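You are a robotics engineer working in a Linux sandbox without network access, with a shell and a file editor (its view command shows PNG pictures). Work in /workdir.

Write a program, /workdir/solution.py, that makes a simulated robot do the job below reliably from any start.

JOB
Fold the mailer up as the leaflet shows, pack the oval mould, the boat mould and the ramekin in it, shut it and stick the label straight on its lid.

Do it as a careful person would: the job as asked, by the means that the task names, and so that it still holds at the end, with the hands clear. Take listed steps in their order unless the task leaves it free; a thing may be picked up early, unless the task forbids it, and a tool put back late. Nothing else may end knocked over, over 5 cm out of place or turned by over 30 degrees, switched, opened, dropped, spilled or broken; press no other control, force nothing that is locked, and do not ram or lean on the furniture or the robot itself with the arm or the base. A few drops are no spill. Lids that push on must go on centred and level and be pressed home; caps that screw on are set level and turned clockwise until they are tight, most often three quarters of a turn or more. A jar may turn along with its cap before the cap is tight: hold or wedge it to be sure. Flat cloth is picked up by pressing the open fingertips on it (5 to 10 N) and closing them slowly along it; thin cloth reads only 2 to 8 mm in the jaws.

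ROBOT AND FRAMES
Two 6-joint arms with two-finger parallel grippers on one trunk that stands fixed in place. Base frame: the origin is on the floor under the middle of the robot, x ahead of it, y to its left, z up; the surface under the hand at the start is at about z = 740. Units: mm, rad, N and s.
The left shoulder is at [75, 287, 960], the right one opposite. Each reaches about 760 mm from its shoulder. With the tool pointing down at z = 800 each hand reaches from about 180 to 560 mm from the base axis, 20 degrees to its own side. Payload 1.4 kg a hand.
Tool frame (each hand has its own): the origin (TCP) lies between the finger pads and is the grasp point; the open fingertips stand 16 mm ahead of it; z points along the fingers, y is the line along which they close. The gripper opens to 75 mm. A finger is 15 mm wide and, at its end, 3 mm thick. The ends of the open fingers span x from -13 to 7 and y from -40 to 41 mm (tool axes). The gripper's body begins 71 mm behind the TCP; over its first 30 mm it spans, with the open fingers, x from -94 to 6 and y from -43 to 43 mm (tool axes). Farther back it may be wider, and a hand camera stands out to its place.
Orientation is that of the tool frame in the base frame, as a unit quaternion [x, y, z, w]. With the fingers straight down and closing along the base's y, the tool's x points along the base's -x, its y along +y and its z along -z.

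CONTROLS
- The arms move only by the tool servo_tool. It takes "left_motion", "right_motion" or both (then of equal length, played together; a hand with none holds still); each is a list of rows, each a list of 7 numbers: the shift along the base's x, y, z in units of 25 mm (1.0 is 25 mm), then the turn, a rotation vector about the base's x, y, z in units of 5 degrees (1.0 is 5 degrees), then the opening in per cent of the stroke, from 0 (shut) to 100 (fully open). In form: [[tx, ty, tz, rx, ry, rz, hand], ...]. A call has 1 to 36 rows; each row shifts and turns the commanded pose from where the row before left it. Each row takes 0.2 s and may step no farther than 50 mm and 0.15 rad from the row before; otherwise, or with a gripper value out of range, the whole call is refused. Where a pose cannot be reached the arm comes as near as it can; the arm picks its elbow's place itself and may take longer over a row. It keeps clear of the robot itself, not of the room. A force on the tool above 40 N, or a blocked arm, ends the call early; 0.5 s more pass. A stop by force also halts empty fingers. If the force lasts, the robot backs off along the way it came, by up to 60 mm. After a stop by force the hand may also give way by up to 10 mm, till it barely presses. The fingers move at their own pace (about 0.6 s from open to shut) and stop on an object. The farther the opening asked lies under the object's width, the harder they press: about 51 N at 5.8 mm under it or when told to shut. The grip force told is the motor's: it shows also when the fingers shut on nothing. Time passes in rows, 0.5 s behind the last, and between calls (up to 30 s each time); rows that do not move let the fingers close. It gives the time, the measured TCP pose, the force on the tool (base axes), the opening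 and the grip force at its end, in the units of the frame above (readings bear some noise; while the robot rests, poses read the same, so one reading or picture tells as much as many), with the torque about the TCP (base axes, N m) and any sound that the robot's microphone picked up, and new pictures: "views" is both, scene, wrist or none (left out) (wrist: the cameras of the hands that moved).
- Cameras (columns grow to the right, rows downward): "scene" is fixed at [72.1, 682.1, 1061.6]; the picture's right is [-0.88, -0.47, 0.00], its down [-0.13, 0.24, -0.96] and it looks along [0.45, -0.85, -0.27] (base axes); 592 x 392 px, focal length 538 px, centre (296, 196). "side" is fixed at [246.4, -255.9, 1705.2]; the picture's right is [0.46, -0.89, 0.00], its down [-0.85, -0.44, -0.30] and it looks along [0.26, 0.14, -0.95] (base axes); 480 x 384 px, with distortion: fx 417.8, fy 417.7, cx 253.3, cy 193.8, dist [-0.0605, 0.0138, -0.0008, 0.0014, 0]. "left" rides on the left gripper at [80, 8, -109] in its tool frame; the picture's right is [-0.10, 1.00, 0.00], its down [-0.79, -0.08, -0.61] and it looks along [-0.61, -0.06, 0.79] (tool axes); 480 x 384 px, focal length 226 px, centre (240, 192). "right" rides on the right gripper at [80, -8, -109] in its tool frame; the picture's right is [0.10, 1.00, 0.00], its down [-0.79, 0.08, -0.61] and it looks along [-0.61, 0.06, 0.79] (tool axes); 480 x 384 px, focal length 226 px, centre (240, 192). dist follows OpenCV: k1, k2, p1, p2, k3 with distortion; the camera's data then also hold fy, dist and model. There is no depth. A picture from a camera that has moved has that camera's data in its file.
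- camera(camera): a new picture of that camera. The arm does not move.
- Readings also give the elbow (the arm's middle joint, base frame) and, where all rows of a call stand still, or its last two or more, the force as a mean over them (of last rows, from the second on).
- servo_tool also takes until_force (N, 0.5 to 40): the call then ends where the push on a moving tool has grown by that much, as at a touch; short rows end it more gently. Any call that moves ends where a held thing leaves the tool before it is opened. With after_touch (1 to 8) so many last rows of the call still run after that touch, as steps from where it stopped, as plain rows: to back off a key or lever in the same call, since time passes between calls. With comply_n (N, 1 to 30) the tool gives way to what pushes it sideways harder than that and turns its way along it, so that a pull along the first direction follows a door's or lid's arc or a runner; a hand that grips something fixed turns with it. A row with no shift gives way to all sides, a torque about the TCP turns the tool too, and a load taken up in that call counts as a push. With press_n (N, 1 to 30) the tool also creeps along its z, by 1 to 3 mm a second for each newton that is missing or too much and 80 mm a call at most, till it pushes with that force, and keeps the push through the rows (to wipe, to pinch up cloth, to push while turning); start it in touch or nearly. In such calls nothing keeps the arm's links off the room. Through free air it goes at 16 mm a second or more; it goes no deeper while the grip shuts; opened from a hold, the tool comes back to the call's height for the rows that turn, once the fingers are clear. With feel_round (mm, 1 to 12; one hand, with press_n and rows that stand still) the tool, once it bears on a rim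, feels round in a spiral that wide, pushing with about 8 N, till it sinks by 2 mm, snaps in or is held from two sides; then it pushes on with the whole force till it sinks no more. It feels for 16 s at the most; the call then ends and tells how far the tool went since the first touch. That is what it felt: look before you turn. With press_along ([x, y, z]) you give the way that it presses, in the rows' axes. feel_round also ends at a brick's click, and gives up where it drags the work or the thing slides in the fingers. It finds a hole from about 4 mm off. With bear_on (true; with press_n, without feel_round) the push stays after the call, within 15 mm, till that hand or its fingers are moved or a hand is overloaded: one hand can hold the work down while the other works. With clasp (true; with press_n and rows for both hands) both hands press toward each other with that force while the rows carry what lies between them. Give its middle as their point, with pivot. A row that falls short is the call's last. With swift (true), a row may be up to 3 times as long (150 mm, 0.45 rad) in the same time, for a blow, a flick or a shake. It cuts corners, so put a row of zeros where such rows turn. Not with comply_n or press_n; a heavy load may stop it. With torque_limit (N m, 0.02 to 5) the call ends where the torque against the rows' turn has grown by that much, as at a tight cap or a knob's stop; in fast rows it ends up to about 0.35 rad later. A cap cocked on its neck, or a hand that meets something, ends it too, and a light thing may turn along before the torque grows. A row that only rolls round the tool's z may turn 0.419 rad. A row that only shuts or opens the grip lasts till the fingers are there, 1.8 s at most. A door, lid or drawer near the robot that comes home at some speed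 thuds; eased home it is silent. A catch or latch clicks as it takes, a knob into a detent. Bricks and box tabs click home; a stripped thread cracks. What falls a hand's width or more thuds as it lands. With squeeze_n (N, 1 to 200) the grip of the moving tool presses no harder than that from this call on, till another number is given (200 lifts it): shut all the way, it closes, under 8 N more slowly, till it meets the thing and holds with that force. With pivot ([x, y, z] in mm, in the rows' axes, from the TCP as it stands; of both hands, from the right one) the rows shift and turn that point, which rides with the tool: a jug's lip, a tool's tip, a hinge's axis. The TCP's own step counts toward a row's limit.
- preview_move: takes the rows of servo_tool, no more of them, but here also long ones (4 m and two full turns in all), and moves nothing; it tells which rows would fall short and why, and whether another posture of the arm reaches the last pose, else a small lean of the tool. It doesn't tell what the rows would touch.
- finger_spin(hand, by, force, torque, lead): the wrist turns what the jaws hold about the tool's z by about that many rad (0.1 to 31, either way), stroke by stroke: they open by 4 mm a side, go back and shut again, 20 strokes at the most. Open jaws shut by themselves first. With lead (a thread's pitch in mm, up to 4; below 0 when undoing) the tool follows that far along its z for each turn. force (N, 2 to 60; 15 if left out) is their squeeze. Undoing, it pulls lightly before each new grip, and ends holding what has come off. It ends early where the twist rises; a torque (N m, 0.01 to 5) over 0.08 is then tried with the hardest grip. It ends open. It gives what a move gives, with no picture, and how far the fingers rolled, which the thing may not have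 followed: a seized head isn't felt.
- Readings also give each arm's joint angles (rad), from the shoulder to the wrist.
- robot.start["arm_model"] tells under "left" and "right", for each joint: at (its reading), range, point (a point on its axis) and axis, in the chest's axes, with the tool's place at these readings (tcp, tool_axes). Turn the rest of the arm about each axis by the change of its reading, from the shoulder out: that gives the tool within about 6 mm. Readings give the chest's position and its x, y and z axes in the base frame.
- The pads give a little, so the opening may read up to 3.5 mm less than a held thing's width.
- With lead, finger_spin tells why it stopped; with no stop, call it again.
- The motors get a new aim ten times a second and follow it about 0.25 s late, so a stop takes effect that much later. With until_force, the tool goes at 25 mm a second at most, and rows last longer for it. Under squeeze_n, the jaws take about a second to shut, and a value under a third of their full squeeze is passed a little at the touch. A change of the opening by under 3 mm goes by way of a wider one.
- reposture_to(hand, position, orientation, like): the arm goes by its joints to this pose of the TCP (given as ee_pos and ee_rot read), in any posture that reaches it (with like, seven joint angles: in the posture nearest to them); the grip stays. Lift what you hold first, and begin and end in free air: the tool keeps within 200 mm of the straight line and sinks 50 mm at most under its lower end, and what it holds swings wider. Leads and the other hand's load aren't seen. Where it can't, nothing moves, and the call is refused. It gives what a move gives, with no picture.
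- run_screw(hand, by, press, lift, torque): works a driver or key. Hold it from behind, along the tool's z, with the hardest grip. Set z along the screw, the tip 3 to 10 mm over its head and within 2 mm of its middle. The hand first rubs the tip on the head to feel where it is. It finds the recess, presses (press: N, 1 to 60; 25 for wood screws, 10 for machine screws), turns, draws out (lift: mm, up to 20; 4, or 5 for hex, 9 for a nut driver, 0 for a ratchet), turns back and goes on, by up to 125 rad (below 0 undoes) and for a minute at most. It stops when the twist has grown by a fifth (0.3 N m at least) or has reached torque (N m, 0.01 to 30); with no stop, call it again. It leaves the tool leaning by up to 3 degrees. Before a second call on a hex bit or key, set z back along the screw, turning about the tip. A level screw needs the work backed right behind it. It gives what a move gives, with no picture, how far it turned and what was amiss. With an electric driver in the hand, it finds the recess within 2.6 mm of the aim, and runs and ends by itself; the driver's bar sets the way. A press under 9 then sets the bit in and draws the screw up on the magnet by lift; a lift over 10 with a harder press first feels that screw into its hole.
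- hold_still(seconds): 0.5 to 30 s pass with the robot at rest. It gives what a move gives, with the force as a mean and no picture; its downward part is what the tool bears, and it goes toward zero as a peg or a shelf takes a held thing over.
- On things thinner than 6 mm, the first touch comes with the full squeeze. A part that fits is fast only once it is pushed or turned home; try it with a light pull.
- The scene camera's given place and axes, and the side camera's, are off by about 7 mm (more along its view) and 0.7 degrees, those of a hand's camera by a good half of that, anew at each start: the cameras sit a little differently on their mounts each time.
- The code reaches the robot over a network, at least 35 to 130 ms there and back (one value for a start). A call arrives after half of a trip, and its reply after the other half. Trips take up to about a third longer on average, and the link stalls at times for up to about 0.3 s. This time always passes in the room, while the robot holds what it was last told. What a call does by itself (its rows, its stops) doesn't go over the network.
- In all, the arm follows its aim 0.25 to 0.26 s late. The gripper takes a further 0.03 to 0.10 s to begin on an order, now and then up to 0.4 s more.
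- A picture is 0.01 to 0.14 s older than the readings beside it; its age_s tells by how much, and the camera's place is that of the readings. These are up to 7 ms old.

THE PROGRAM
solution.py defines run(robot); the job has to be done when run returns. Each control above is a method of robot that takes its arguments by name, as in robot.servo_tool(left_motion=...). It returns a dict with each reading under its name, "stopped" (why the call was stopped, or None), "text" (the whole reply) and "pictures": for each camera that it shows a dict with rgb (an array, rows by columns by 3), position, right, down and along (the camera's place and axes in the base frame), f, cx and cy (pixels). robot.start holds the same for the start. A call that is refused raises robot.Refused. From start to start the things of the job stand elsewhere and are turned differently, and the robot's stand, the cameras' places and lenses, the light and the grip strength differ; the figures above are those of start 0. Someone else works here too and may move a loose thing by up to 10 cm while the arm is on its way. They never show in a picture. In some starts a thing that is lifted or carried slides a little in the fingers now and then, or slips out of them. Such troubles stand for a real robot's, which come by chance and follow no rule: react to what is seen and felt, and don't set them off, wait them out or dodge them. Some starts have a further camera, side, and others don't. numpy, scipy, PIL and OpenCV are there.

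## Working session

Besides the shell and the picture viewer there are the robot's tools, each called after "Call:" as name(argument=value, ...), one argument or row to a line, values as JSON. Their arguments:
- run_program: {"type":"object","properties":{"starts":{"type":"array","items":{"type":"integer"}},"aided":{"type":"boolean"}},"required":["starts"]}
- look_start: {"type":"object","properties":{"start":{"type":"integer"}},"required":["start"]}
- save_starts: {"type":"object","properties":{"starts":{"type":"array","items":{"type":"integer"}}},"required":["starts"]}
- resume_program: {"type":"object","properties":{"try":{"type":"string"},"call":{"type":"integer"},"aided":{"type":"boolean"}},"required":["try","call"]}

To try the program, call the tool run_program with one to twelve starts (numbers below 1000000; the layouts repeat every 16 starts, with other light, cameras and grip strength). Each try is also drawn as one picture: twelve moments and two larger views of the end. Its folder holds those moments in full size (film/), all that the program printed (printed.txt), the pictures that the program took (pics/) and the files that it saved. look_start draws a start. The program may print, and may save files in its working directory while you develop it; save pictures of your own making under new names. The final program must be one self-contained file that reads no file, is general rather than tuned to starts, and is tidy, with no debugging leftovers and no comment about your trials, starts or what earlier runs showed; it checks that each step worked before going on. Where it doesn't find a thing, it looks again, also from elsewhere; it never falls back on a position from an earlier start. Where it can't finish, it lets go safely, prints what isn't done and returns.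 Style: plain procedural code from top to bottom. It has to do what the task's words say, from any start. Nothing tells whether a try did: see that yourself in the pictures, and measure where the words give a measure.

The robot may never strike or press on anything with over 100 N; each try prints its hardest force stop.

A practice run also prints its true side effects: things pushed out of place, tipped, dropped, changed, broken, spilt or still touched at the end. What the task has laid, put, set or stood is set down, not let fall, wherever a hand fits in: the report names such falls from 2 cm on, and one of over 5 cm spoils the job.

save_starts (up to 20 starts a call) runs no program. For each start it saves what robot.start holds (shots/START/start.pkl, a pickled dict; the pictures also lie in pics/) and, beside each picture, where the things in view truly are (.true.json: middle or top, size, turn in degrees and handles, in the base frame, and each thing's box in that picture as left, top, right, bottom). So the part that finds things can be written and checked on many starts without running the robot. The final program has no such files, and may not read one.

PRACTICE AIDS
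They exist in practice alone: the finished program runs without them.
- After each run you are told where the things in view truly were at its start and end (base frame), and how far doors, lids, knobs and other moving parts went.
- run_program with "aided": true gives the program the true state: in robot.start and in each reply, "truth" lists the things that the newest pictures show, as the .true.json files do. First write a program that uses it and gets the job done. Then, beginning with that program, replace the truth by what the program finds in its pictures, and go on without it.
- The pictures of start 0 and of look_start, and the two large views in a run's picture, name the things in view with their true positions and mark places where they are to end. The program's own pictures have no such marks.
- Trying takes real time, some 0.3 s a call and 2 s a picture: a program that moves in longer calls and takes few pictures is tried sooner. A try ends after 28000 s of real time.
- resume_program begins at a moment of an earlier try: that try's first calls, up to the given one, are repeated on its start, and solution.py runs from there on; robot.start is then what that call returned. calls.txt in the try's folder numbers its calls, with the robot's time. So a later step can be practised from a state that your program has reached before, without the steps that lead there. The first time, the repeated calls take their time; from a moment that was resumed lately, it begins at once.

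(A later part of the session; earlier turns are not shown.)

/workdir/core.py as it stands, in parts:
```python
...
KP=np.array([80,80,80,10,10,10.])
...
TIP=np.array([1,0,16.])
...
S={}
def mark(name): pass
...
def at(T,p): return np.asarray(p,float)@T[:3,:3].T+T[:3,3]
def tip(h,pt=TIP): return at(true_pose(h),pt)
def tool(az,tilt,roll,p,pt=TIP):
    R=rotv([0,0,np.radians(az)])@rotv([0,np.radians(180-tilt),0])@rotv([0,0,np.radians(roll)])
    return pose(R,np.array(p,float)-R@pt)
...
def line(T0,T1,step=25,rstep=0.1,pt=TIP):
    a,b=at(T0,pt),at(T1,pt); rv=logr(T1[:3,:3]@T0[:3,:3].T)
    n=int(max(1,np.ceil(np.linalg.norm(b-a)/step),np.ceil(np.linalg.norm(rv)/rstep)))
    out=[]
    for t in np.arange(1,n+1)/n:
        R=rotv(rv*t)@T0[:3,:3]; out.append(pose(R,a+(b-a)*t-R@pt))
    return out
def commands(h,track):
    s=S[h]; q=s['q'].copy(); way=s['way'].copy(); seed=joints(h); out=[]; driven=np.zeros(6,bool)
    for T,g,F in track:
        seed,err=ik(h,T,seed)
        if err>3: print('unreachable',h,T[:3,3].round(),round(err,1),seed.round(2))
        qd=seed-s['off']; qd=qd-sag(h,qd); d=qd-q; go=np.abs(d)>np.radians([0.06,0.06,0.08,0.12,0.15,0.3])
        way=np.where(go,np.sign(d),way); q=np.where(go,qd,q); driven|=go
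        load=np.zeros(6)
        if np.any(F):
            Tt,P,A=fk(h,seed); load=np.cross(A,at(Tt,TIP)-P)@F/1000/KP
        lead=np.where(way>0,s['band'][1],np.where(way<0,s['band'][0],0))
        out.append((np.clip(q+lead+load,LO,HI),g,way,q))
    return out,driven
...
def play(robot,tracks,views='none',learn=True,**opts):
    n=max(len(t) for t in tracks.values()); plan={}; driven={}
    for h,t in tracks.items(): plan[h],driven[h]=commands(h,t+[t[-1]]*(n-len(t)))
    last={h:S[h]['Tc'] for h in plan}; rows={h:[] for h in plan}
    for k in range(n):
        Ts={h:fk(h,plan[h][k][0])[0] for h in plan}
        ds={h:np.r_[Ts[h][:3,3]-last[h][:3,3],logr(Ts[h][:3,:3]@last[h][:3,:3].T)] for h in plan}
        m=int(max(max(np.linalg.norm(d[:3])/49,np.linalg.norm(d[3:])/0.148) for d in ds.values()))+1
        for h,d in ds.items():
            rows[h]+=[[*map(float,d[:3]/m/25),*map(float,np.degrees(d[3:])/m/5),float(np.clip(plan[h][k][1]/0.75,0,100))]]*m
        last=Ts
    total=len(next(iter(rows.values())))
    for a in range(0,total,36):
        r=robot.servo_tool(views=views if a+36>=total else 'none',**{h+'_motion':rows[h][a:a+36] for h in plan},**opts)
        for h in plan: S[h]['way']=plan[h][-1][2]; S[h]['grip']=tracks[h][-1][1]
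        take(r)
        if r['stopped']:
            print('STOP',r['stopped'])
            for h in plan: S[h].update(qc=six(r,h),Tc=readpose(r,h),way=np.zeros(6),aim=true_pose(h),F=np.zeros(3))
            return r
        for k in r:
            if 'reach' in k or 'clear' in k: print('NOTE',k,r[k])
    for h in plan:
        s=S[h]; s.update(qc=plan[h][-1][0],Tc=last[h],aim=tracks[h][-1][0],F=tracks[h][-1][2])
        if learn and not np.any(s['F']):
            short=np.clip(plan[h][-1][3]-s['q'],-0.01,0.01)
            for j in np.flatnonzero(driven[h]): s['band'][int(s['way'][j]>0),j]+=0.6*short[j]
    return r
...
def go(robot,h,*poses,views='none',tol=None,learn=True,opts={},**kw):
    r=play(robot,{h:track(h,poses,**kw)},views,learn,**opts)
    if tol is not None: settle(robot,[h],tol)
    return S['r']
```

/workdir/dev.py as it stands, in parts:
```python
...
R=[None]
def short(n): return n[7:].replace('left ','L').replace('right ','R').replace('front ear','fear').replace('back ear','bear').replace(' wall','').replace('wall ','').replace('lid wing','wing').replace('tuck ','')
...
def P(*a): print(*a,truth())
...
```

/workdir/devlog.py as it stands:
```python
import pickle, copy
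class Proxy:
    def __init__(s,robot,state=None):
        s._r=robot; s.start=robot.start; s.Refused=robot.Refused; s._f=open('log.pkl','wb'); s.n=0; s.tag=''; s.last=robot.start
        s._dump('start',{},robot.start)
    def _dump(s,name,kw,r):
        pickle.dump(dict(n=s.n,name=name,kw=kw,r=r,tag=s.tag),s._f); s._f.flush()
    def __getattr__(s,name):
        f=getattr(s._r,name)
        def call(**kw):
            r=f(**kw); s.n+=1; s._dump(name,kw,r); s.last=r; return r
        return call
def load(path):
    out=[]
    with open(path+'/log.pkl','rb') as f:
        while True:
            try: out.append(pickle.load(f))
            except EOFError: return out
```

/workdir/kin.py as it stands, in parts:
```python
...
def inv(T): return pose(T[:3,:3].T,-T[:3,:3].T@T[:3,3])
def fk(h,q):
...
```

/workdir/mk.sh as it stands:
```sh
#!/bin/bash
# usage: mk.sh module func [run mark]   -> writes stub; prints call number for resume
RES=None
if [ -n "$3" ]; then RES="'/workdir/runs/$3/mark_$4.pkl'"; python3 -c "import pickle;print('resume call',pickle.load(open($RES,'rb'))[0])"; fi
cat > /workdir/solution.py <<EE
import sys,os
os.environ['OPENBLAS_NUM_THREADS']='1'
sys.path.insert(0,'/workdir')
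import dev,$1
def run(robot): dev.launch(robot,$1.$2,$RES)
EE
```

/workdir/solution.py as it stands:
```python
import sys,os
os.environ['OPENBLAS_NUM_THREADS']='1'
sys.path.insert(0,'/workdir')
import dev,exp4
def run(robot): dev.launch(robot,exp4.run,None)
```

View /tmp/m.png

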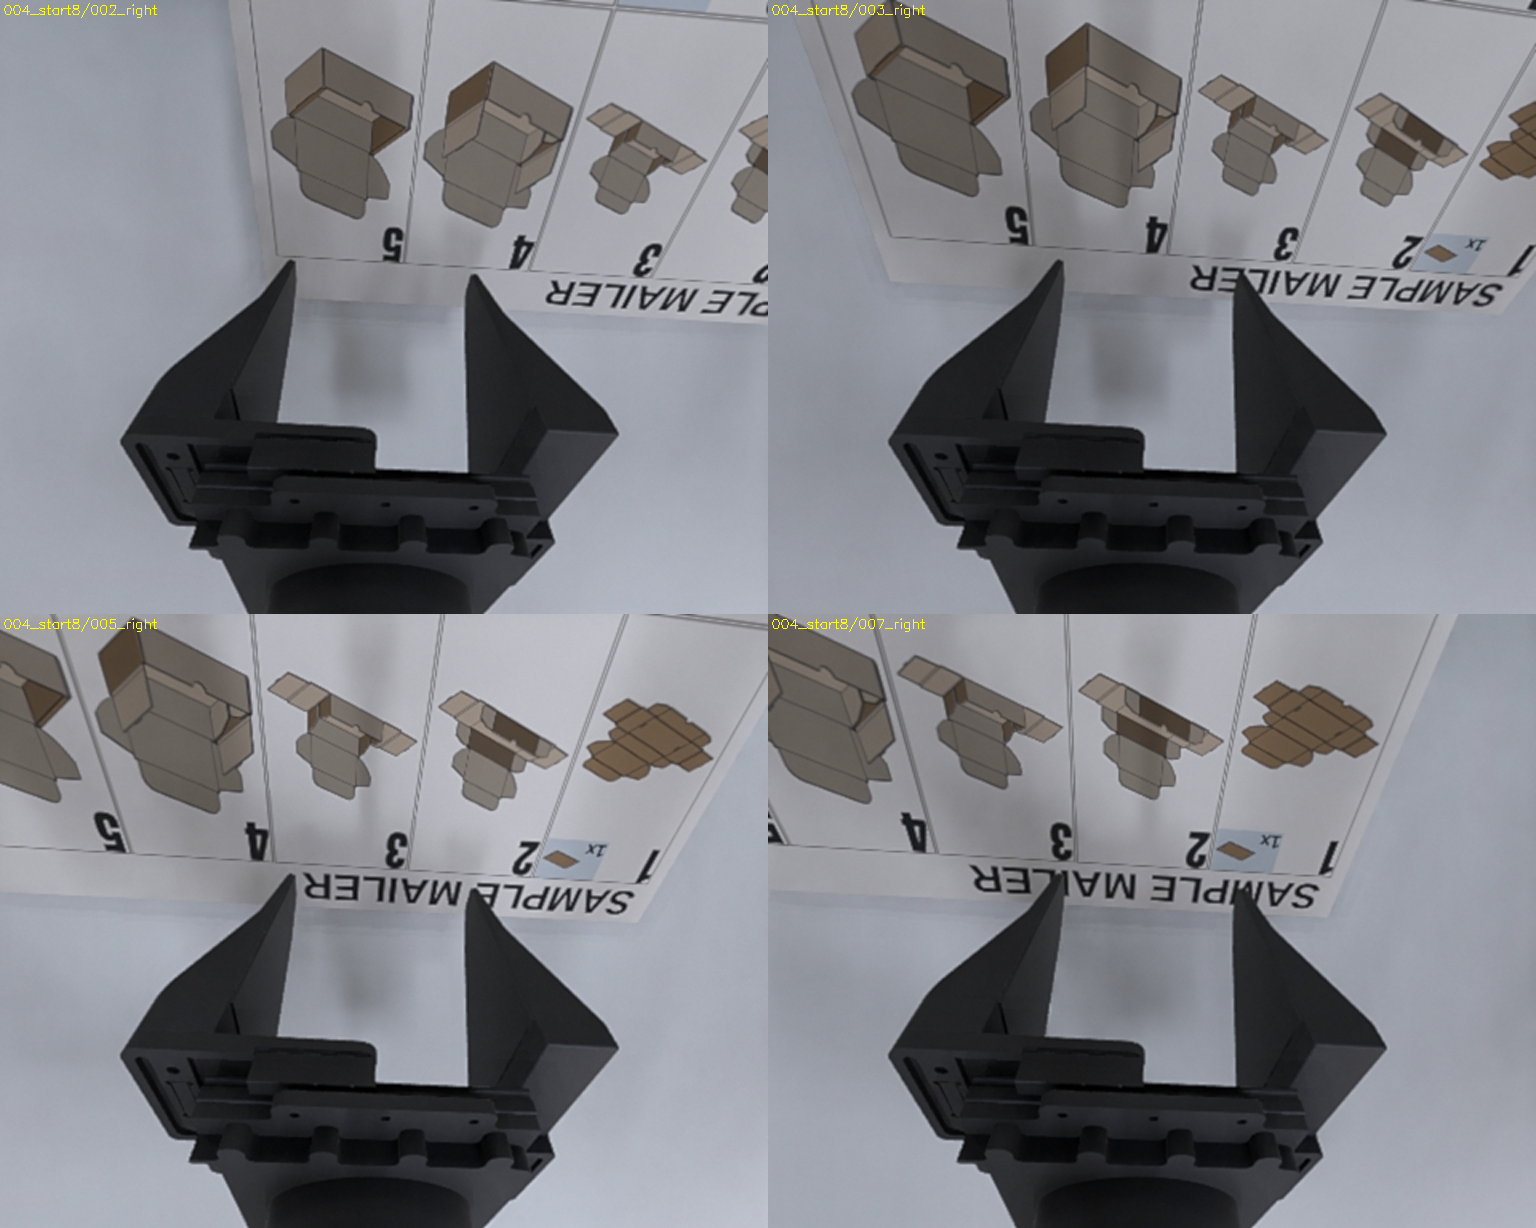

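```bash
cd /workdir && python3 - <<'E'
import re
s=open('core.py').read()
s=s.replace("""            Tt,P,A=fk(h,seed); load=np.cross(A,at(Tt,TIP)-P)@F/1000/KP""","""            Tt,P,A=fk(h,seed); load=np.cross(A,at(Tt,F[3:] if len(F)>3 else TIP)-P)@F[:3]/1000/KP""")
s=s.replace("if learn and not np.any(s['F']):","if learn and not np.any(s['F'][:3]):").replace("        if np.any(F):\n","        if np.any(F[:3]):\n")
open('core.py','w').write(s)
E
cat > ops.py <<'E'
from cal import *
from dev import P,mark
import dev
def bt(az,tilt,roll,p,pt=TIP): return S['box']@tool(az,tilt,roll,p,pt)
def bv(F): return S['box'][:3,:3]@np.array(F,float)
def where(h,pt=TIP): return at(inv(S['box']),tip(h,pt)).round(1)
def finger(side,w=75): return np.array([1,side*w/2,16.])
def hold(robot,h,az,tilt,roll,p,F=12,grip=0):
    go(robot,h,bt(az,tilt,roll,[p[0],p[1],90]),bt(az,tilt,roll,[p[0],p[1],15]),grip=grip,step=35,tol=2)
    go(robot,h,bt(az,tilt,roll,[p[0],p[1],4]),step=5,learn=False)
    go(robot,h,F=(0,0,-F),still=3)
def seq(h,items,g=None,step=8,pt=TIP):
    out=[];T0=S[h]['aim']; g=S[h]['grip'] if g is None else g
    for T,F in items:
        out+=[(t,g,np.r_[bv(F),pt]) for t in line(T0,T,step,0.1,pt)]; T0=T
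    return out+[out[-1]]
E
cat > exp5.py <<'E'
from ops import *
def run(robot):
    go(robot,'right',bt(0,10,0,[0,-230,120]),grip=0,step=40)
    hold(robot,'left',-45,25,0,[0,20]); P('hold',where('left'),S['r']['left_ft_force'])
    mark('hold')
    h='right'
    for name,az,tilt,roll,g,pt,N in (('closed',0,5,0,0,np.array([1,3,16.]),4),):
        T=lambda y,z,x=0:bt(az,tilt,roll,[x,y,z],pt)
        go(robot,h,T(-222,30),T(-222,10),grip=g,tol=1.5); P(name,where(h,pt))
        play(robot,{h:seq(h,[(T(-222,0),(0,0,-1.5))],step=4,pt=pt)}); P('down',where(h,pt))
        play(robot,{h:seq(h,[(T(-211,0),(0,0,-1.5)),(T(-211,0),(0,N,-1))],step=4,pt=pt)},views='both'); P('in',where(h,pt))
        for a0 in (0,10,20,30,40):
            it=[(T(-88.2-123*np.cos(a),123*np.sin(a)),(0,N*np.cos(a),-N*np.sin(a))) for a in np.radians([a0+2.5,a0+5,a0+7.5,a0+10])]
            play(robot,{h:seq(h,it,pt=pt)},views='scene'); P('arc',a0+10,where(h,pt),where('left'))
        go(robot,h,T(-200,130),views='scene'); P('rel')
        go(robot,h,T(-250,130)); P('rel')
        for i in range(3): robot.hold_still(seconds=3); P('wait')
E
./mk.sh exp5 run 008_start11 cal
```

```text
resume call 19
```

Call:
resume_program(
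  try="008_start11",
  call=19,
  aided=true,
)

```text
start 11: the program ran to its end; ended at 71 s after 25 calls; force stops 0; side effects: sb box is still touched; picture: runs/009_start11/film.png
truly, at the start (base frame, mm): mailer middle [427.0, -25.0, 741.0], turned -90.0 degrees; oval mould middle [450.0, -374.0, 749.0], turned -26.0 degrees; mailer inside top [431.0, -25.0, 743.0], turned -90.0 degrees; boat mould middle [470.0, 304.0, 748.0], turned 167.0 degrees; ramekin middle [577.0, 300.0, 751.0], turned 129.0 degrees; label middle [524.0, -355.0, 815.0], turned -90.0 degrees; mailer right front ear middle [348.0, -132.0, 741.0], turned to -0.0 degrees (shut 90.0, open 0.0); mailer left front ear middle [348.0, 83.0, 741.0], turned to -0.0 degrees (shut 90.0, open 0.0); mailer right wall top middle [427.0, -174.0, 741.0], turned to -0.0 degrees (shut 90.0, open 0.0); mailer right outer wall middle [427.0, -142.0, 741.0], turned to -0.0 degrees (shut 90.0, open 0.0); mailer right inner wall middle [427.0, -206.0, 741.0], turned to -0.0 degrees (shut 90.0, open 0.0); mailer left wall top middle [427.0, 125.0, 741.0], turned to -0.0 degrees (shut 90.0, open 0.0); mailer left outer wall middle [427.0, 93.0, 741.0], turned to -0.0 degrees (shut 90.0, open 0.0); mailer left inner wall middle [427.0, 157.0, 741.0], turned to -0.0 degrees (shut 90.0, open 0.0); mailer front wall middle [347.0, -24.0, 741.0], turned to -0.0 degrees (shut 90.0, open 0.0); mailer right back ear middle [506.0, -132.0, 741.0], turned to 0.0 degrees (shut 90.0, open 0.0)
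truly, at the end (base frame, mm): mailer middle [427.0, -24.0, 741.0], turned -90.0 degrees; oval mould middle [450.0, -374.0, 749.0], turned -26.0 degrees; mailer inside top [431.0, -24.0, 743.0], turned -90.0 degrees; boat mould middle [470.0, 304.0, 748.0], turned 167.0 degrees; ramekin middle [577.0, 300.0, 751.0], turned 129.0 degrees; label middle [524.0, -355.0, 815.0], turned -90.0 degrees; mailer front wall middle [347.0, -24.0, 742.0], turned to 0.0 degrees (shut 90.0, open 0.0); mailer back wall middle [508.0, -24.0, 741.0], turned to 0.0 degrees (shut 90.0, open 0.0); mailer left outer wall middle [427.0, 93.0, 742.0], turned to 0.0 degrees (shut 90.0, open 0.0); mailer left front ear middle [348.0, 83.0, 742.0], turned to 0.0 degrees (shut 90.0, open 0.0); mailer left back ear middle [506.0, 83.0, 741.0], turned to 0.0 degrees (shut 90.0, open 0.0); mailer left wall top middle [427.0, 126.0, 742.0], turned to -0.0 degrees (shut 90.0, open 0.0); mailer right outer wall middle [427.0, -142.0, 742.0], turned to 0.1 degrees (shut 90.0, open 0.0); mailer right front ear middle [348.0, -132.0, 742.0], turned to 0.0 degrees (shut 90.0, open 0.0); mailer left inner wall middle [427.0, 157.0, 742.0], turned to -0.0 degrees (shut 90.0, open 0.0); mailer right back ear middle [506.0, -132.0, 742.0], turned to 0.0 degrees (shut 90.0, open 0.0)
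truly, parts that move: mailer right front ear turns from 90 (shut) to 0 (open) degrees: -0 at the start, -0 to -0 on the way, 0 at the end; mailer left front ear turns from 90 (shut) to 0 (open) degrees: -0 at the start, -0 to -0 on the way, 0 at the end; mailer right wall top turns from 90 (shut) to 0 (open) degrees: -0 at the start, -0 to 1 on the way, 1 at the end; mailer right outer wall turns from 90 (shut) to 0 (open) degrees: -0 at the start, -0 to 0.1 on the way, 0.1 at the end; mailer right inner wall turns from 90 (shut) to 0 (open) degrees: -0 at the start, -0 to 1.1 on the way, 1.1 at the end; mailer left wall top turns from 90 (shut) to 0 (open) degrees: -0 at the start, -0 to -0 on the way, -0 at the end; mailer left outer wall turns from 90 (shut) to 0 (open) degrees: -0 at the start, -0 to -0 on the way, 0 at the end; mailer left inner wall turns from 90 (shut) to 0 (open) degrees: -0 at the start, -0 to -0 on the way, -0 at the end
```

```bash
cd /workdir && cat runs/009_start11/out.txt; ls runs/009_start11/pics; python3 -c "
import devlog
L=devlog.load('runs/009_start11')
for t in L[-1]['r']['truth'][:9]: print(t)
"
```

```text
27 hold [-3.3 21.8  2.3] [-3.7, 3.0, 13.2]  @[427.0, -25.0, 741.0] 0 t0
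27 MARK hold
32 closed [   5.7 -220.3   11.4]  @[427.0, -25.0, 741.0] 0 t0
33 down [  -4.5 -223.    -0.9]  @[427.0, -25.0, 741.0] 0 t0
34 in [  -4.1 -208.8   -0.5]  @[427.0, -24.0, 741.0] 0 t0
35 arc 10 [   4.3 -196.    24.8] [-3.1 22.1  1.9]  @[427.0, -24.0, 741.0] 0 t0
36 arc 20 [   2.9 -190.4   42. ] [-3.4 22.5  1.8]  @[427.0, -24.0, 741.0] 0 t0
37 arc 30 [   2.9 -181.1   60.7] [-2.8 22.1  2.3]  @[427.0, -24.0, 741.0] 0 t0
38 arc 40 [   2.  -170.2   76.9] [-3.1 22.3  1.4]  @[427.0, -24.0, 741.0] 0 t0
39 arc 50 [   1.6 -157.    88.4] [-3.1 22.3  1.4]  @[427.0, -24.0, 741.0] 0 t0
40 rel  @[427.0, -24.0, 741.0] 0 t0
41 rel  @[427.0, -24.0, 741.0] 0 t0
42 wait  @[427.0, -24.0, 741.0] 0 t0
43 wait  @[427.0, -24.0, 741.0] 0 t0
44 wait  @[427.0, -24.0, 741.0] 0 t0
44 END real 50 cpu 2 sim 70.5
024_right.json
024_right.png
042_right.json
042_right.png
042_scene.json
042_scene.png
043_scene.json
043_scene.png
044_scene.json
044_scene.png
045_scene.json
045_scene.png
046_scene.json
046_scene.png
047_scene.json
047_scene.png
048_scene.json
048_scene.png
{'name': 'mailer', 'centre': [427.0, -24.0, 741.0], 'size': [176.0, 103.0, 3.0], 'yaw': -90.0, 'tilt': 0, 'foot_top_z': [740.0, 743.0]}
{'name': 'oval mould', 'centre': [450.0, -374.0, 749.0], 'size': [54.0, 81.0, 19.0], 'yaw': -26.0, 'tilt': 0, 'foot_top_z': [740.0, 759.0]}
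{'name': 'mailer inside', 'top': [431.0, -24.0, 743.0], 'size': [132.0, 76.0], 'yaw': -90.0}
{'name': 'boat mould', 'centre': [470.0, 304.0, 748.0], 'size': [34.0, 82.0, 17.0], 'yaw': 167.0, 'tilt': 0, 'foot_top_z': [740.0, 757.0]}
{'name': 'ramekin', 'centre': [577.0, 300.0, 751.0], 'size': [52.0, 52.0, 22.0], 'yaw': 129.0, 'tilt': 0, 'foot_top_z': [740.0, 762.0]}
{'name': 'label', 'centre': [524.0, -355.0, 815.0], 'size': [52.0, 76.0, 0.0], 'yaw': -90.0, 'tilt': 0, 'foot_top_z': [815.0, 816.0]}
{'name': 'mailer front wall', 'centre': [347.0, -24.0, 742.0], 'moves': 'turns', 'axis': [0.0, 1.0, 0.0], 'pivot': [376.0, -24.0, 741.0], 'now': 0.0, 'shut_open': [90.0, 0.0]}
{'name': 'mailer back wall', 'centre': [508.0, -24.0, 741.0], 'moves': 'turns', 'axis': [0.0, -1.0, 0.0], 'pivot': [479.0, -24.0, 741.0], 'now': 0.0, 'shut_open': [90.0, 0.0]}
{'name': 'mailer left outer wall', 'centre': [427.0, 93.0, 742.0], 'moves': 'turns', 'axis': [1.0, 0.0, 0.0], 'pivot': [427.0, 64.0, 741.0], 'now': 0.0, 'shut_open': [90.0, 0.0]}
```

```bash
cd /workdir && python3 - <<'E'
import cv2
a=cv2.imread('runs/009_start11/pics/042_right.png'); b=cv2.imread('runs/009_start11/pics/042_scene.png')
c=cv2.resize(a[120:240,170:330],None,fx=4,fy=4,interpolation=cv2.INTER_CUBIC)
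import numpy as np
o=np.zeros((480,480+640,3),np.uint8);o[:384,:480]=a;o[:,480:]=c
cv2.imwrite('/tmp/m.png',o)
E
```

```text
(no output)
```

View /tmp/m.png

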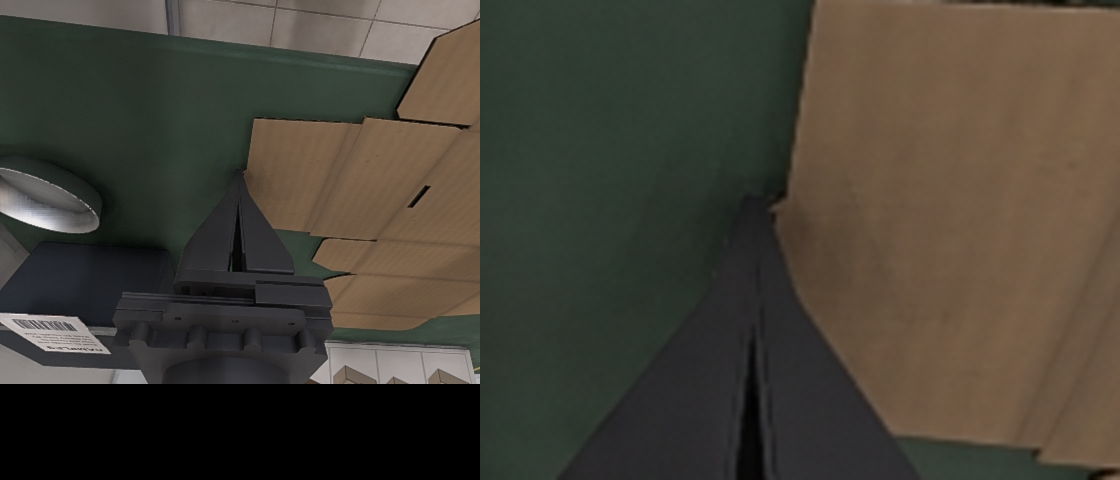

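```bash
cd /workdir && cat >> ops.py <<'E'
def A(*names):
    t={dev.short(a['name']):a['now'] for a in dev.R[0].last.get('truth',[]) if 'now' in a}
    return ' '.join(f"{n}={t.get(n,'?')}" for n in names)
E
cat > exp5.py <<'E'
from ops import *
def run(robot):
    h='right'; N=4
    for name,az,tilt,roll,g,pt,N in (('ramp',90,35,-90,75,np.array([1,37.5,16.]),3),):
        T=lambda y,z,x=-25:bt(az,tilt,roll,[x,y,z],pt)
        print(T(0,0).round(2))
        go(robot,h,T(-222,60),T(-222,10),grip=g,tol=1.5); P(name,where(h,pt))
        play(robot,{h:seq(h,[(T(-222,0),(0,0,-2))],step=4,pt=pt)}); P('down',where(h,pt))
        play(robot,{h:seq(h,[(T(-209,0),(0,0,-2)),(T(-209,0),(0,N,-2))],step=4,pt=pt)},views='both'); P('in',where(h,pt))
        for a in (0,1,2,3,4,6,8,10,15,20,25,30,40,50):
            a=np.radians(a)
            it=[(T(-88.2-121*np.cos(a),121*np.sin(a)),(0,N*np.cos(a),-N*np.sin(a)))]
            play(robot,{h:seq(h,it,pt=pt)},views='none'); print('arc',round(np.degrees(a)),where(h,pt),A('Router','Rtop','Rinner'))
        go(robot,h,T(-200,130),views='scene'); P('rel')
        go(robot,h,T(-250,130)); P('rel')
        for i in range(2): robot.hold_still(seconds=3); P('wait')
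E
./mk.sh exp5 run 009_start11 hold; python3 -c "
from ops import *
print(tool(90,35,-90,[0,0,0]).round(2))"
```

```text
resume call 27
[[ 1.  -0.   0.  -1. ]
 [-0.  -0.8  0.6 -9.2]
 [-0.  -0.6 -0.8 13.1]
 [ 0.   0.   0.   1. ]]
```

```bash
cd /workdir && sed -i "s/90,35,-90,75,np.array(\[1,37.5,16.\])/90,35,90,75,np.array([1,-37.5,16.])/; /print(T(0,0)/d" exp5.py && sed -i 's/T(-222,0),(0,0,-2)/T(-222,1.7),(0,0,-2)/; s/T(-209,0)/T(-209,1.7)/g; s/121\*np.sin(a)),(0/1.7+121*np.sin(a)),(0/' exp5.py
```

```text
(no output)
```

Call:
resume_program(
  try="009_start11",
  call=27,
  aided=true,
)

```text
start 11: the program ran to its end; ended at 75 s after 24 calls; force stops 0; side effects: sb box is still touched; picture: runs/010_start11/film.png
truly, at the start (base frame, mm): mailer middle [427.0, -25.0, 741.0], turned -90.0 degrees; oval mould middle [450.0, -374.0, 749.0], turned -26.0 degrees; mailer inside top [431.0, -25.0, 743.0], turned -90.0 degrees; boat mould middle [470.0, 304.0, 748.0], turned 167.0 degrees; ramekin middle [577.0, 300.0, 751.0], turned 129.0 degrees; label middle [524.0, -355.0, 815.0], turned -90.0 degrees; mailer right front ear middle [348.0, -132.0, 741.0], turned to -0.0 degrees (shut 90.0, open 0.0); mailer left front ear middle [348.0, 83.0, 741.0], turned to -0.0 degrees (shut 90.0, open 0.0); mailer right wall top middle [427.0, -174.0, 741.0], turned to -0.0 degrees (shut 90.0, open 0.0); mailer right outer wall middle [427.0, -142.0, 741.0], turned to -0.0 degrees (shut 90.0, open 0.0); mailer right inner wall middle [427.0, -206.0, 741.0], turned to -0.0 degrees (shut 90.0, open 0.0); mailer left wall top middle [427.0, 125.0, 741.0], turned to -0.0 degrees (shut 90.0, open 0.0); mailer left outer wall middle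 [427.0, 93.0, 741.0], turned to -0.0 degrees (shut 90.0, open 0.0); mailer left inner wall middle [427.0, 157.0, 741.0], turned to -0.0 degrees (shut 90.0, open 0.0); mailer front wall middle [347.0, -24.0, 741.0], turned to -0.0 degrees (shut 90.0, open 0.0); mailer right back ear middle [506.0, -132.0, 741.0], turned to 0.0 degrees (shut 90.0, open 0.0)
truly, at the end (base frame, mm): mailer middle [427.0, -25.0, 741.0], turned -90.0 degrees; oval mould middle [450.0, -374.0, 749.0], turned -26.0 degrees; mailer inside top [431.0, -25.0, 743.0], turned -90.0 degrees; boat mould middle [470.0, 304.0, 748.0], turned 167.0 degrees; ramekin middle [577.0, 300.0, 751.0], turned 129.0 degrees; label middle [524.0, -355.0, 815.0], turned -90.0 degrees; mailer front wall middle [347.0, -24.0, 742.0], turned to 0.0 degrees (shut 90.0, open 0.0); mailer back wall middle [508.0, -25.0, 741.0], turned to 0.0 degrees (shut 90.0, open 0.0); mailer left outer wall middle [427.0, 93.0, 741.0], turned to 0.0 degrees (shut 90.0, open 0.0); mailer left front ear middle [348.0, 83.0, 742.0], turned to 0.0 degrees (shut 90.0, open 0.0); mailer left back ear middle [506.0, 83.0, 741.0], turned to 0.0 degrees (shut 90.0, open 0.0); mailer left wall top middle [427.0, 125.0, 742.0], turned to -0.0 degrees (shut 90.0, open 0.0); mailer right outer wall middle [427.0, -142.0, 741.0], turned to 0.0 degrees (shut 90.0, open 0.0); mailer right front ear middle [348.0, -132.0, 742.0], turned to 0.0 degrees (shut 90.0, open 0.0); mailer left inner wall middle [427.0, 157.0, 742.0], turned to -0.0 degrees (shut 90.0, open 0.0); mailer right back ear middle [506.0, -132.0, 742.0], turned to 0.0 degrees (shut 90.0, open 0.0)
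truly, parts that move: mailer right front ear turns from 90 (shut) to 0 (open) degrees: -0 at the start, -0 to -0 on the way, 0 at the end; mailer left front ear turns from 90 (shut) to 0 (open) degrees: -0 at the start, -0 to -0 on the way, 0 at the end; mailer right wall top turns from 90 (shut) to 0 (open) degrees: -0 at the start, -0 to -0 on the way, -0 at the end; mailer right outer wall turns from 90 (shut) to 0 (open) degrees: -0 at the start, -0 to -0 on the way, 0 at the end; mailer right inner wall turns from 90 (shut) to 0 (open) degrees: -0 at the start, -0 to -0 on the way, -0 at the end; mailer left wall top turns from 90 (shut) to 0 (open) degrees: -0 at the start, -0 to -0 on the way, -0 at the end; mailer left outer wall turns from 90 (shut) to 0 (open) degrees: -0 at the start, -0 to -0 on the way, 0 at the end; mailer left inner wall turns from 90 (shut) to 0 (open) degrees: -0 at the start, -0 to -0 on the way, -0 at the end
```

```bash
cd /workdir && cat runs/010_start11/out.txt
```

```text
31 ramp [ -26.  -221.8    9.2]  @[427.0, -25.0, 741.0] 0 t0
32 down [ -20.7 -222.9   -0.1]  @[427.0, -25.0, 741.0] 0 t0
33 in [ -23.5 -208.6    0.8]  @[427.0, -25.0, 741.0] 0 t0
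34 arc 0 [ -23.8 -199.1    8. ] Router=0.0 Rtop=-0.0 Rinner=-0.0
35 arc 1 [ -27.6 -198.9    7.8] Router=0.0 Rtop=-0.0 Rinner=-0.0
36 arc 2 [ -25.3 -198.8    8.8] Router=0.0 Rtop=-0.0 Rinner=-0.0
37 arc 3 [ -27.2 -198.8    9.4] Router=0.0 Rtop=-0.0 Rinner=-0.0
38 arc 4 [ -23.5 -198.8   13.2] Router=0.0 Rtop=-0.0 Rinner=-0.0
39 arc 6 [ -27.7 -198.8   16.2] Router=0.0 Rtop=-0.0 Rinner=-0.0
40 arc 8 [ -24.6 -199.2   21.3] Router=0.0 Rtop=-0.0 Rinner=-0.0
41 arc 10 [ -25.6 -199.3   25.8] Router=0.0 Rtop=-0.0 Rinner=-0.0
42 arc 15 [ -25.4 -195.5   35.3] Router=0.0 Rtop=-0.0 Rinner=-0.0
43 arc 20 [ -24.6 -193.2   43.5] Router=0.0 Rtop=-0.0 Rinner=-0.0
44 arc 25 [ -25.1 -188.3   53.9] Router=0.0 Rtop=-0.0 Rinner=-0.0
45 arc 30 [ -25.9 -187.7   61.8] Router=0.0 Rtop=-0.0 Rinner=-0.0
46 arc 40 [ -27.4 -175.1   76.9] Router=0.0 Rtop=-0.0 Rinner=-0.0
47 arc 50 [ -25.4 -161.6   90.9] Router=0.0 Rtop=-0.0 Rinner=-0.0
48 rel  @[427.0, -25.0, 741.0] 0 t0
49 rel  @[427.0, -25.0, 741.0] 0 t0
50 wait  @[427.0, -25.0, 741.0] 0 t0
51 wait  @[427.0, -25.0, 741.0] 0 t0
51 END real 48 cpu 1 sim 74.7
```

```bash
cd /workdir && python3 - <<'E'
s=open('core.py').read()
s=s.replace("s=S[h]; q=s['q'].copy(); way","s=S[h]; q=(s['qd'] if np.any(s['F'][:3]) and 'qd' in s else s['q']).copy(); way")
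s=s.replace("s.update(qc=plan[h][-1][0],Tc=last[h],","s.update(qc=plan[h][-1][0],qd=plan[h][-1][3],Tc=last[h],")
open('core.py','w').write(s)
E
cat > exp5.py <<'E'
from ops import *
def run(robot):
    h='right'
    for name,az,tilt,roll,g,pt,N in (('pad',90,6,90,75,np.array([1,-37.5,16.]),6),):
        T=lambda y,z,x=-25:bt(az,tilt,roll,[x,y,z],pt)
        go(robot,h,T(-218,60),T(-218,10),grip=g,tol=1.5); P(name,where(h,pt))
        play(robot,{h:seq(h,[(T(-218,-1),(0,0,-1))],step=4,pt=pt)}); P('down',where(h,pt))
        play(robot,{h:seq(h,[(T(-209,-1),(0,0,-1)),(T(-209,-1),(0,N,-1))],step=4,pt=pt)},views='both'); P('in',where(h,pt),S['r']['right_ft_force'])
        for a in (0,0.5,1,1.5,2,3,4,6,8,10,15,20,25,30,40,50):
            a=np.radians(a)
            it=[(T(-88.2-121*np.cos(a),-1+121*np.sin(a)),(0,N*np.cos(a),-1-N*np.sin(a)))]
            play(robot,{h:seq(h,it,pt=pt)},views='none'); print('arc',round(np.degrees(a),1),where(h,pt),A('Router','Rtop','Rinner'),S['r']['right_ft_force'])
        go(robot,h,T(-200,130),views='scene'); P('rel')
        go(robot,h,T(-250,130)); P('rel')
        for i in range(2): robot.hold_still(seconds=3); P('wait')
E
```

```text
(no output)
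```

Call:
resume_program(
  try="009_start11",
  call=27,
  aided=true,
)

```text
start 11: the program ran to its end; ended at 76 s after 26 calls; force stops 0; side effects: sb box is still touched; picture: runs/011_start11/film.png
truly, at the start (base frame, mm): mailer middle [427.0, -25.0, 741.0], turned -90.0 degrees; oval mould middle [450.0, -374.0, 749.0], turned -26.0 degrees; mailer inside top [431.0, -25.0, 743.0], turned -90.0 degrees; boat mould middle [470.0, 304.0, 748.0], turned 167.0 degrees; ramekin middle [577.0, 300.0, 751.0], turned 129.0 degrees; label middle [524.0, -355.0, 815.0], turned -90.0 degrees; mailer right front ear middle [348.0, -132.0, 741.0], turned to -0.0 degrees (shut 90.0, open 0.0); mailer left front ear middle [348.0, 83.0, 741.0], turned to -0.0 degrees (shut 90.0, open 0.0); mailer right wall top middle [427.0, -174.0, 741.0], turned to -0.0 degrees (shut 90.0, open 0.0); mailer right outer wall middle [427.0, -142.0, 741.0], turned to -0.0 degrees (shut 90.0, open 0.0); mailer right inner wall middle [427.0, -206.0, 741.0], turned to -0.0 degrees (shut 90.0, open 0.0); mailer left wall top middle [427.0, 125.0, 741.0], turned to -0.0 degrees (shut 90.0, open 0.0); mailer left outer wall middle [427.0, 93.0, 741.0], turned to -0.0 degrees (shut 90.0, open 0.0); mailer left inner wall middle [427.0, 157.0, 741.0], turned to -0.0 degrees (shut 90.0, open 0.0); mailer front wall middle [347.0, -24.0, 741.0], turned to -0.0 degrees (shut 90.0, open 0.0); mailer right back ear middle [506.0, -132.0, 741.0], turned to 0.0 degrees (shut 90.0, open 0.0)
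truly, at the end (base frame, mm): mailer middle [427.0, -24.0, 741.0], turned -90.0 degrees; oval mould middle [450.0, -374.0, 749.0], turned -26.0 degrees; mailer inside top [431.0, -24.0, 743.0], turned -90.0 degrees; boat mould middle [470.0, 304.0, 748.0], turned 167.0 degrees; ramekin middle [577.0, 300.0, 751.0], turned 129.0 degrees; label middle [524.0, -355.0, 815.0], turned -90.0 degrees; mailer front wall middle [347.0, -24.0, 742.0], turned to 0.0 degrees (shut 90.0, open 0.0); mailer back wall middle [508.0, -24.0, 741.0], turned to 0.0 degrees (shut 90.0, open 0.0); mailer left outer wall middle [427.0, 93.0, 741.0], turned to 0.0 degrees (shut 90.0, open 0.0); mailer left front ear middle [348.0, 83.0, 742.0], turned to 0.0 degrees (shut 90.0, open 0.0); mailer left back ear middle [506.0, 83.0, 741.0], turned to 0.0 degrees (shut 90.0, open 0.0); mailer left wall top middle [427.0, 126.0, 742.0], turned to -0.0 degrees (shut 90.0, open 0.0); mailer right outer wall middle [427.0, -142.0, 742.0], turned to 0.4 degrees (shut 90.0, open 0.0); mailer right front ear middle [348.0, -132.0, 742.0], turned to 0.0 degrees (shut 90.0, open 0.0); mailer right inner wall middle [427.0, -206.0, 743.0], turned to 1.0 degrees (shut 90.0, open 0.0); mailer left inner wall middle [427.0, 157.0, 742.0], turned to -0.0 degrees (shut 90.0, open 0.0)
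truly, parts that move: mailer right front ear turns from 90 (shut) to 0 (open) degrees: -0 at the start, -0 to -0 on the way, 0 at the end; mailer left front ear turns from 90 (shut) to 0 (open) degrees: -0 at the start, -0 to -0 on the way, 0 at the end; mailer right wall top turns from 90 (shut) to 0 (open) degrees: -0 at the start, -0 to 2.1 on the way, 0.9 at the end; mailer right outer wall turns from 90 (shut) to 0 (open) degrees: -0 at the start, -0 to 1.8 on the way, 0.4 at the end; mailer right inner wall turns from 90 (shut) to 0 (open) degrees: -0 at the start, -0 to 1.9 on the way, 1 at the end; mailer left wall top turns from 90 (shut) to 0 (open) degrees: -0 at the start, -0 to -0 on the way, -0 at the end; mailer left outer wall turns from 90 (shut) to 0 (open) degrees: -0 at the start, -0 to -0 on the way, 0 at the end; mailer left inner wall turns from 90 (shut) to 0 (open) degrees: -0 at the start, -0 to -0 on the way, -0 at the end
```

```bash
cd /workdir && cat runs/011_start11/out.txt
```

```text
31 pad [ -24.3 -217.5    8.9]  @[427.0, -25.0, 741.0] 0 t0
32 down [ -25.3 -216.8   -1.2]  @[427.0, -25.0, 741.0] 0 t0
33 in [ -21.  -205.7   -0.1] [-4.7, -7.1, 1.6]  @[427.0, -25.0, 741.0] 0 t0
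34 arc 0.0 [ -21.5 -205.8   -0. ] Router=0.0 Rtop=-0.0 Rinner=-0.0 [-5.0, -7.2, 0.5]
35 arc 0.5 [ -20.4 -205.5    1.2] Router=0.5 Rtop=0.0 Rinner=0.0 [-0.6, -6.5, -3.6]
36 arc 1.0 [ -20.9 -205.6    1.3] Router=0.6 Rtop=0.0 Rinner=0.0 [-0.7, -5.7, -4.1]
37 arc 1.5 [ -21.2 -205.7    1.7] Router=0.8 Rtop=0.0 Rinner=0.0 [-0.5, -5.7, -3.4]
38 arc 2.0 [ -20.3 -205.5    3.5] Router=1.4 Rtop=0.2 Rinner=0.0 [0.8, -6.4, -4.0]
39 arc 3.0 [ -20.7 -205.6    4.7] Router=1.5 Rtop=0.7 Rinner=0.5 [0.2, -7.0, -3.6]
40 arc 4.0 [ -21.  -205.5    8. ] Router=1.8 Rtop=2.1 Rinner=1.9 [-0.1, -6.1, -3.7]
41 arc 6.0 [ -23.1 -183.1   12.9] Router=0.4 Rtop=0.9 Rinner=1.0 [0.1, -0.3, -4.7]
42 arc 8.0 [ -22.9 -175.2   16.9] Router=0.4 Rtop=0.9 Rinner=1.0 [0.2, -0.5, -3.4]
43 arc 10.0 [ -20.1 -174.4   20. ] Router=0.4 Rtop=0.9 Rinner=1.0 [-0.6, -1.1, -3.9]
44 arc 15.0 [ -17.6 -172.1   30.8] Router=0.4 Rtop=0.9 Rinner=1.0 [-0.6, -1.4, -3.7]
45 arc 20.0 [ -19.7 -170.3   38.8] Router=0.4 Rtop=0.9 Rinner=1.0 [0.2, -0.4, -3.3]
46 arc 25.0 [ -21.2 -167.2   46.8] Router=0.4 Rtop=0.9 Rinner=1.0 [0.4, -0.8, -4.1]
47 arc 30.0 [ -19.2 -164.8   54.9] Router=0.4 Rtop=0.9 Rinner=1.0 [0.4, -0.6, -4.0]
48 arc 40.0 [ -18.5 -154.6   70.2] Router=0.4 Rtop=0.9 Rinner=1.0 [0.2, -0.6, -4.0]
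49 arc 50.0 [ -20.1 -144.7   81.9] Router=0.4 Rtop=0.9 Rinner=1.0 [-0.6, -0.4, -3.2]
50 rel  @[427.0, -24.0, 741.0] 0 t0
51 rel  @[427.0, -24.0, 741.0] 0 t0
52 wait  @[427.0, -24.0, 741.0] 0 t0
53 wait  @[427.0, -24.0, 741.0] 0 t0
53 END real 45 cpu 1 sim 75.9
```

```bash
cd /workdir && cat > exp5.py <<'E'
from ops import *
def run(robot):
    h='right'; pt=np.array([1,-37.5,16.]); R=('Router','Rtop','Rinner')
    T=lambda y,z,tilt=6,x=-25:bt(90,tilt,90,[x,y,z],pt)
    go(robot,h,T(-218,60),T(-218,10),grip=75,tol=1.5); N=3
    play(robot,{h:seq(h,[(T(-218,-1),(0,0,-1))],step=4,pt=pt)})
    play(robot,{h:seq(h,[(T(-206,-1),(0,0,-1)),(T(-206,-1),(0,N,-1))],step=4,pt=pt)}); P('in',where(h,pt),S['r']['right_ft_force'])
    for z in (4,8,12,16):
        play(robot,{h:seq(h,[(T(-206,z),(0,N,0))],step=2,pt=pt)}); print('up',where(h,pt),A(*R))
    play(robot,{h:seq(h,[(T(-218,16),(0,0,0))],step=4,pt=pt)}); print('rel',where(h,pt),A(*R))
    play(robot,{h:seq(h,[(T(-218,8,20),(0,0,0)),(T(-218,0,20),(0,0,-1))],step=4,pt=pt)}); print('down',where(h,pt),A(*R))
    play(robot,{h:seq(h,[(T(-205,0,20),(0,0,-1)),(T(-205,0,20),(0,2,-1))],step=4,pt=pt)}); print('in',where(h,pt),A(*R))
    for y,z,t in ((-203,6,25),(-198,12,35),(-190,20,45),(-175,25,45),(-160,25,45)):
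        play(robot,{h:seq(h,[(T(y,z,t),(0,1,0))],step=4,pt=pt)},views='scene'); print('up',where(h,pt),A(*R))
    mark('under')
E
```

```text
(no output)
```

Call:
resume_program(
  try="009_start11",
  call=27,
  aided=true,
)

```text
start 11: the program ran to its end; ended at 66 s after 18 calls; force stops 0; side effects: sb box is still touched; sb box right inner is still touched; picture: runs/012_start11/film.png
truly, at the start (base frame, mm): mailer middle [427.0, -25.0, 741.0], turned -90.0 degrees; oval mould middle [450.0, -374.0, 749.0], turned -26.0 degrees; mailer inside top [431.0, -25.0, 743.0], turned -90.0 degrees; boat mould middle [470.0, 304.0, 748.0], turned 167.0 degrees; ramekin middle [577.0, 300.0, 751.0], turned 129.0 degrees; label middle [524.0, -355.0, 815.0], turned -90.0 degrees; mailer right front ear middle [348.0, -132.0, 741.0], turned to -0.0 degrees (shut 90.0, open 0.0); mailer left front ear middle [348.0, 83.0, 741.0], turned to -0.0 degrees (shut 90.0, open 0.0); mailer right wall top middle [427.0, -174.0, 741.0], turned to -0.0 degrees (shut 90.0, open 0.0); mailer right outer wall middle [427.0, -142.0, 741.0], turned to -0.0 degrees (shut 90.0, open 0.0); mailer right inner wall middle [427.0, -206.0, 741.0], turned to -0.0 degrees (shut 90.0, open 0.0); mailer left wall top middle [427.0, 125.0, 741.0], turned to -0.0 degrees (shut 90.0, open 0.0); mailer left outer wall middle [427.0, 93.0, 741.0], turned to -0.0 degrees (shut 90.0, open 0.0); mailer left inner wall middle [427.0, 157.0, 741.0], turned to -0.0 degrees (shut 90.0, open 0.0); mailer front wall middle [347.0, -24.0, 741.0], turned to -0.0 degrees (shut 90.0, open 0.0); mailer right back ear middle [506.0, -132.0, 741.0], turned to 0.0 degrees (shut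 90.0, open 0.0)
truly, at the end (base frame, mm): mailer middle [427.0, -24.0, 741.0], turned -90.0 degrees; oval mould middle [450.0, -374.0, 749.0], turned -26.0 degrees; mailer inside top [431.0, -24.0, 743.0], turned -90.0 degrees; boat mould middle [470.0, 304.0, 748.0], turned 167.0 degrees; ramekin middle [577.0, 300.0, 751.0], turned 129.0 degrees; label middle [524.0, -355.0, 815.0], turned -90.0 degrees; mailer right inner wall middle [427.0, -195.0, 780.0], turned to 11.3 degrees (shut 90.0, open 0.0); mailer right wall top middle [427.0, -171.0, 760.0], turned to 13.4 degrees (shut 90.0, open 0.0); mailer right outer wall middle [427.0, -140.0, 750.0], turned to 16.3 degrees (shut 90.0, open 0.0); mailer front wall middle [347.0, -24.0, 742.0], turned to 0.0 degrees (shut 90.0, open 0.0); mailer back wall middle [508.0, -24.0, 742.0], turned to 0.0 degrees (shut 90.0, open 0.0); mailer left outer wall middle [427.0, 94.0, 742.0], turned to 0.3 degrees (shut 90.0, open 0.0); mailer right front ear middle [348.0, -131.0, 742.0], turned to 0.0 degrees (shut 90.0, open 0.0); mailer left front ear middle [348.0, 84.0, 742.0], turned to 0.0 degrees (shut 90.0, open 0.0); mailer left back ear middle [506.0, 84.0, 742.0], turned to 0.0 degrees (shut 90.0, open 0.0); mailer left wall top middle [427.0, 126.0, 742.0], turned to -0.0 degrees (shut 90.0, open 0.0)
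truly, parts that move: mailer right front ear turns from 90 (shut) to 0 (open) degrees: -0 at the start, -0 to -0 on the way, 0 at the end; mailer left front ear turns from 90 (shut) to 0 (open) degrees: -0 at the start, -0 to -0 on the way, 0 at the end; mailer right wall top turns from 90 (shut) to 0 (open) degrees: -0 at the start, -0 to 18.2 on the way, 13.4 at the end; mailer right outer wall turns from 90 (shut) to 0 (open) degrees: -0 at the start, -0 to 16.3 on the way, 16.3 at the end; mailer right inner wall turns from 90 (shut) to 0 (open) degrees: -0 at the start, -0 to 17 on the way, 11.3 at the end; mailer left wall top turns from 90 (shut) to 0 (open) degrees: -0 at the start, -0 to -0 on the way, -0 at the end; mailer left outer wall turns from 90 (shut) to 0 (open) degrees: -0 at the start, -0 to 0.3 on the way, 0.3 at the end; mailer left inner wall turns from 90 (shut) to 0 (open) degrees: -0 at the start, -0 to -0 on the way, -0 at the end
```

```bash
cd /workdir && cat runs/012_start11/out.txt
```

```text
33 in [ -20.8 -206.3    0.4] [-6.2, -6.1, 1.8]  @[427.0, -25.0, 741.0] 0 t0
34 up [ -20.6 -206.7    5.9] Router=1.8 Rtop=0.9 Rinner=0.7
35 up [ -22.3 -188.6   11.3] Router=0.7 Rtop=1.3 Rinner=1.3
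36 up [ -19.1 -187.4   15.1] Router=0.7 Rtop=1.3 Rinner=1.3
37 up [ -18.4 -187.2   20. ] Router=0.7 Rtop=1.3 Rinner=1.3
38 rel [ -24.1 -209.5   16.5] Router=0.7 Rtop=1.3 Rinner=1.3
39 down [ -24.1 -220.8    0. ] Router=0.7 Rtop=1.3 Rinner=1.3
40 in [ -21.2 -206.3    0.2] Router=0.3 Rtop=1.3 Rinner=1.3
41 up [ -22.8 -206.8    6.3] Router=3.2 Rtop=1.4 Rinner=1.3
42 up [ -21.8 -203.5   14.1] Router=6.0 Rtop=3.6 Rinner=3.2
43 up [ -22.1 -200.4   19.7] Router=6.6 Rtop=5.7 Rinner=5.2
44 up [ -24.3 -188.7   24.7] Router=-0.0 Rtop=18.2 Rinner=17.0
45 up [ -23.5 -160.9   26. ] Router=16.3 Rtop=13.4 Rinner=11.3
45 MARK under
45 END real 26 cpu 2 sim 65.5
```

```bash
cd /workdir && cat > exp5.py <<'E'
from ops import *
def run(robot):
    h='right'; pt=np.array([1,-37.5,16.]); R=('Router','Rtop','Rinner')
    play(robot,{h:seq(h,[(bt(90,45,90,[-25,-225,15],pt),(0,0,0))],step=10,pt=pt)}); print('rel',A(*R))
    T=lambda y,z,tilt=50:bt(90,tilt,90,[0,y,z])
    go(robot,h,T(-260,45),grip=75); go(robot,h,T(-230,8),grip=0); print('rel',A(*R))
    go(robot,h,T(-170,6),step=10); print('in',where(h),A(*R))
    def arc(a,r=45):
        a=np.radians(a); return T(-88.2-r*np.cos(a)-5*np.sin(a),1.5+r*np.sin(a)-5*np.cos(a)),(0,2*np.sin(a),2*np.cos(a))
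    for top,lo in ((50,25),(70,30),(90,40),(110,55),(125,70)):
        play(robot,{h:seq(h,[arc(a) for a in np.linspace(lo,top,5)],step=8)},views='scene'); print('arc',top,where(h),A(*R),S['r']['right_ft_force'])
        play(robot,{h:seq(h,[(arc(a)[0],(0,0,0)) for a in np.linspace(top,max(15,top-55),3)],step=12)}); print('  rel',A(*R),S['r']['right_ft_force'])
    for i in range(4): robot.hold_still(seconds=5); P('wait')
    play(robot,{h:seq(h,[arc(a) for a in np.linspace(70,125,5)],step=8)}); print('arc',top,where(h),A(*R))
    robot.hold_still(seconds=10); P('held')
    play(robot,{h:seq(h,[(arc(a)[0],(0,0,0)) for a in np.linspace(top,65,3)],step=12)}); print('  rel',A(*R))
    for i in range(2): robot.hold_still(seconds=5); P('wait')
    mark('up')
E
./mk.sh exp5 run 012_start11 under
```

```text
resume call 45
```

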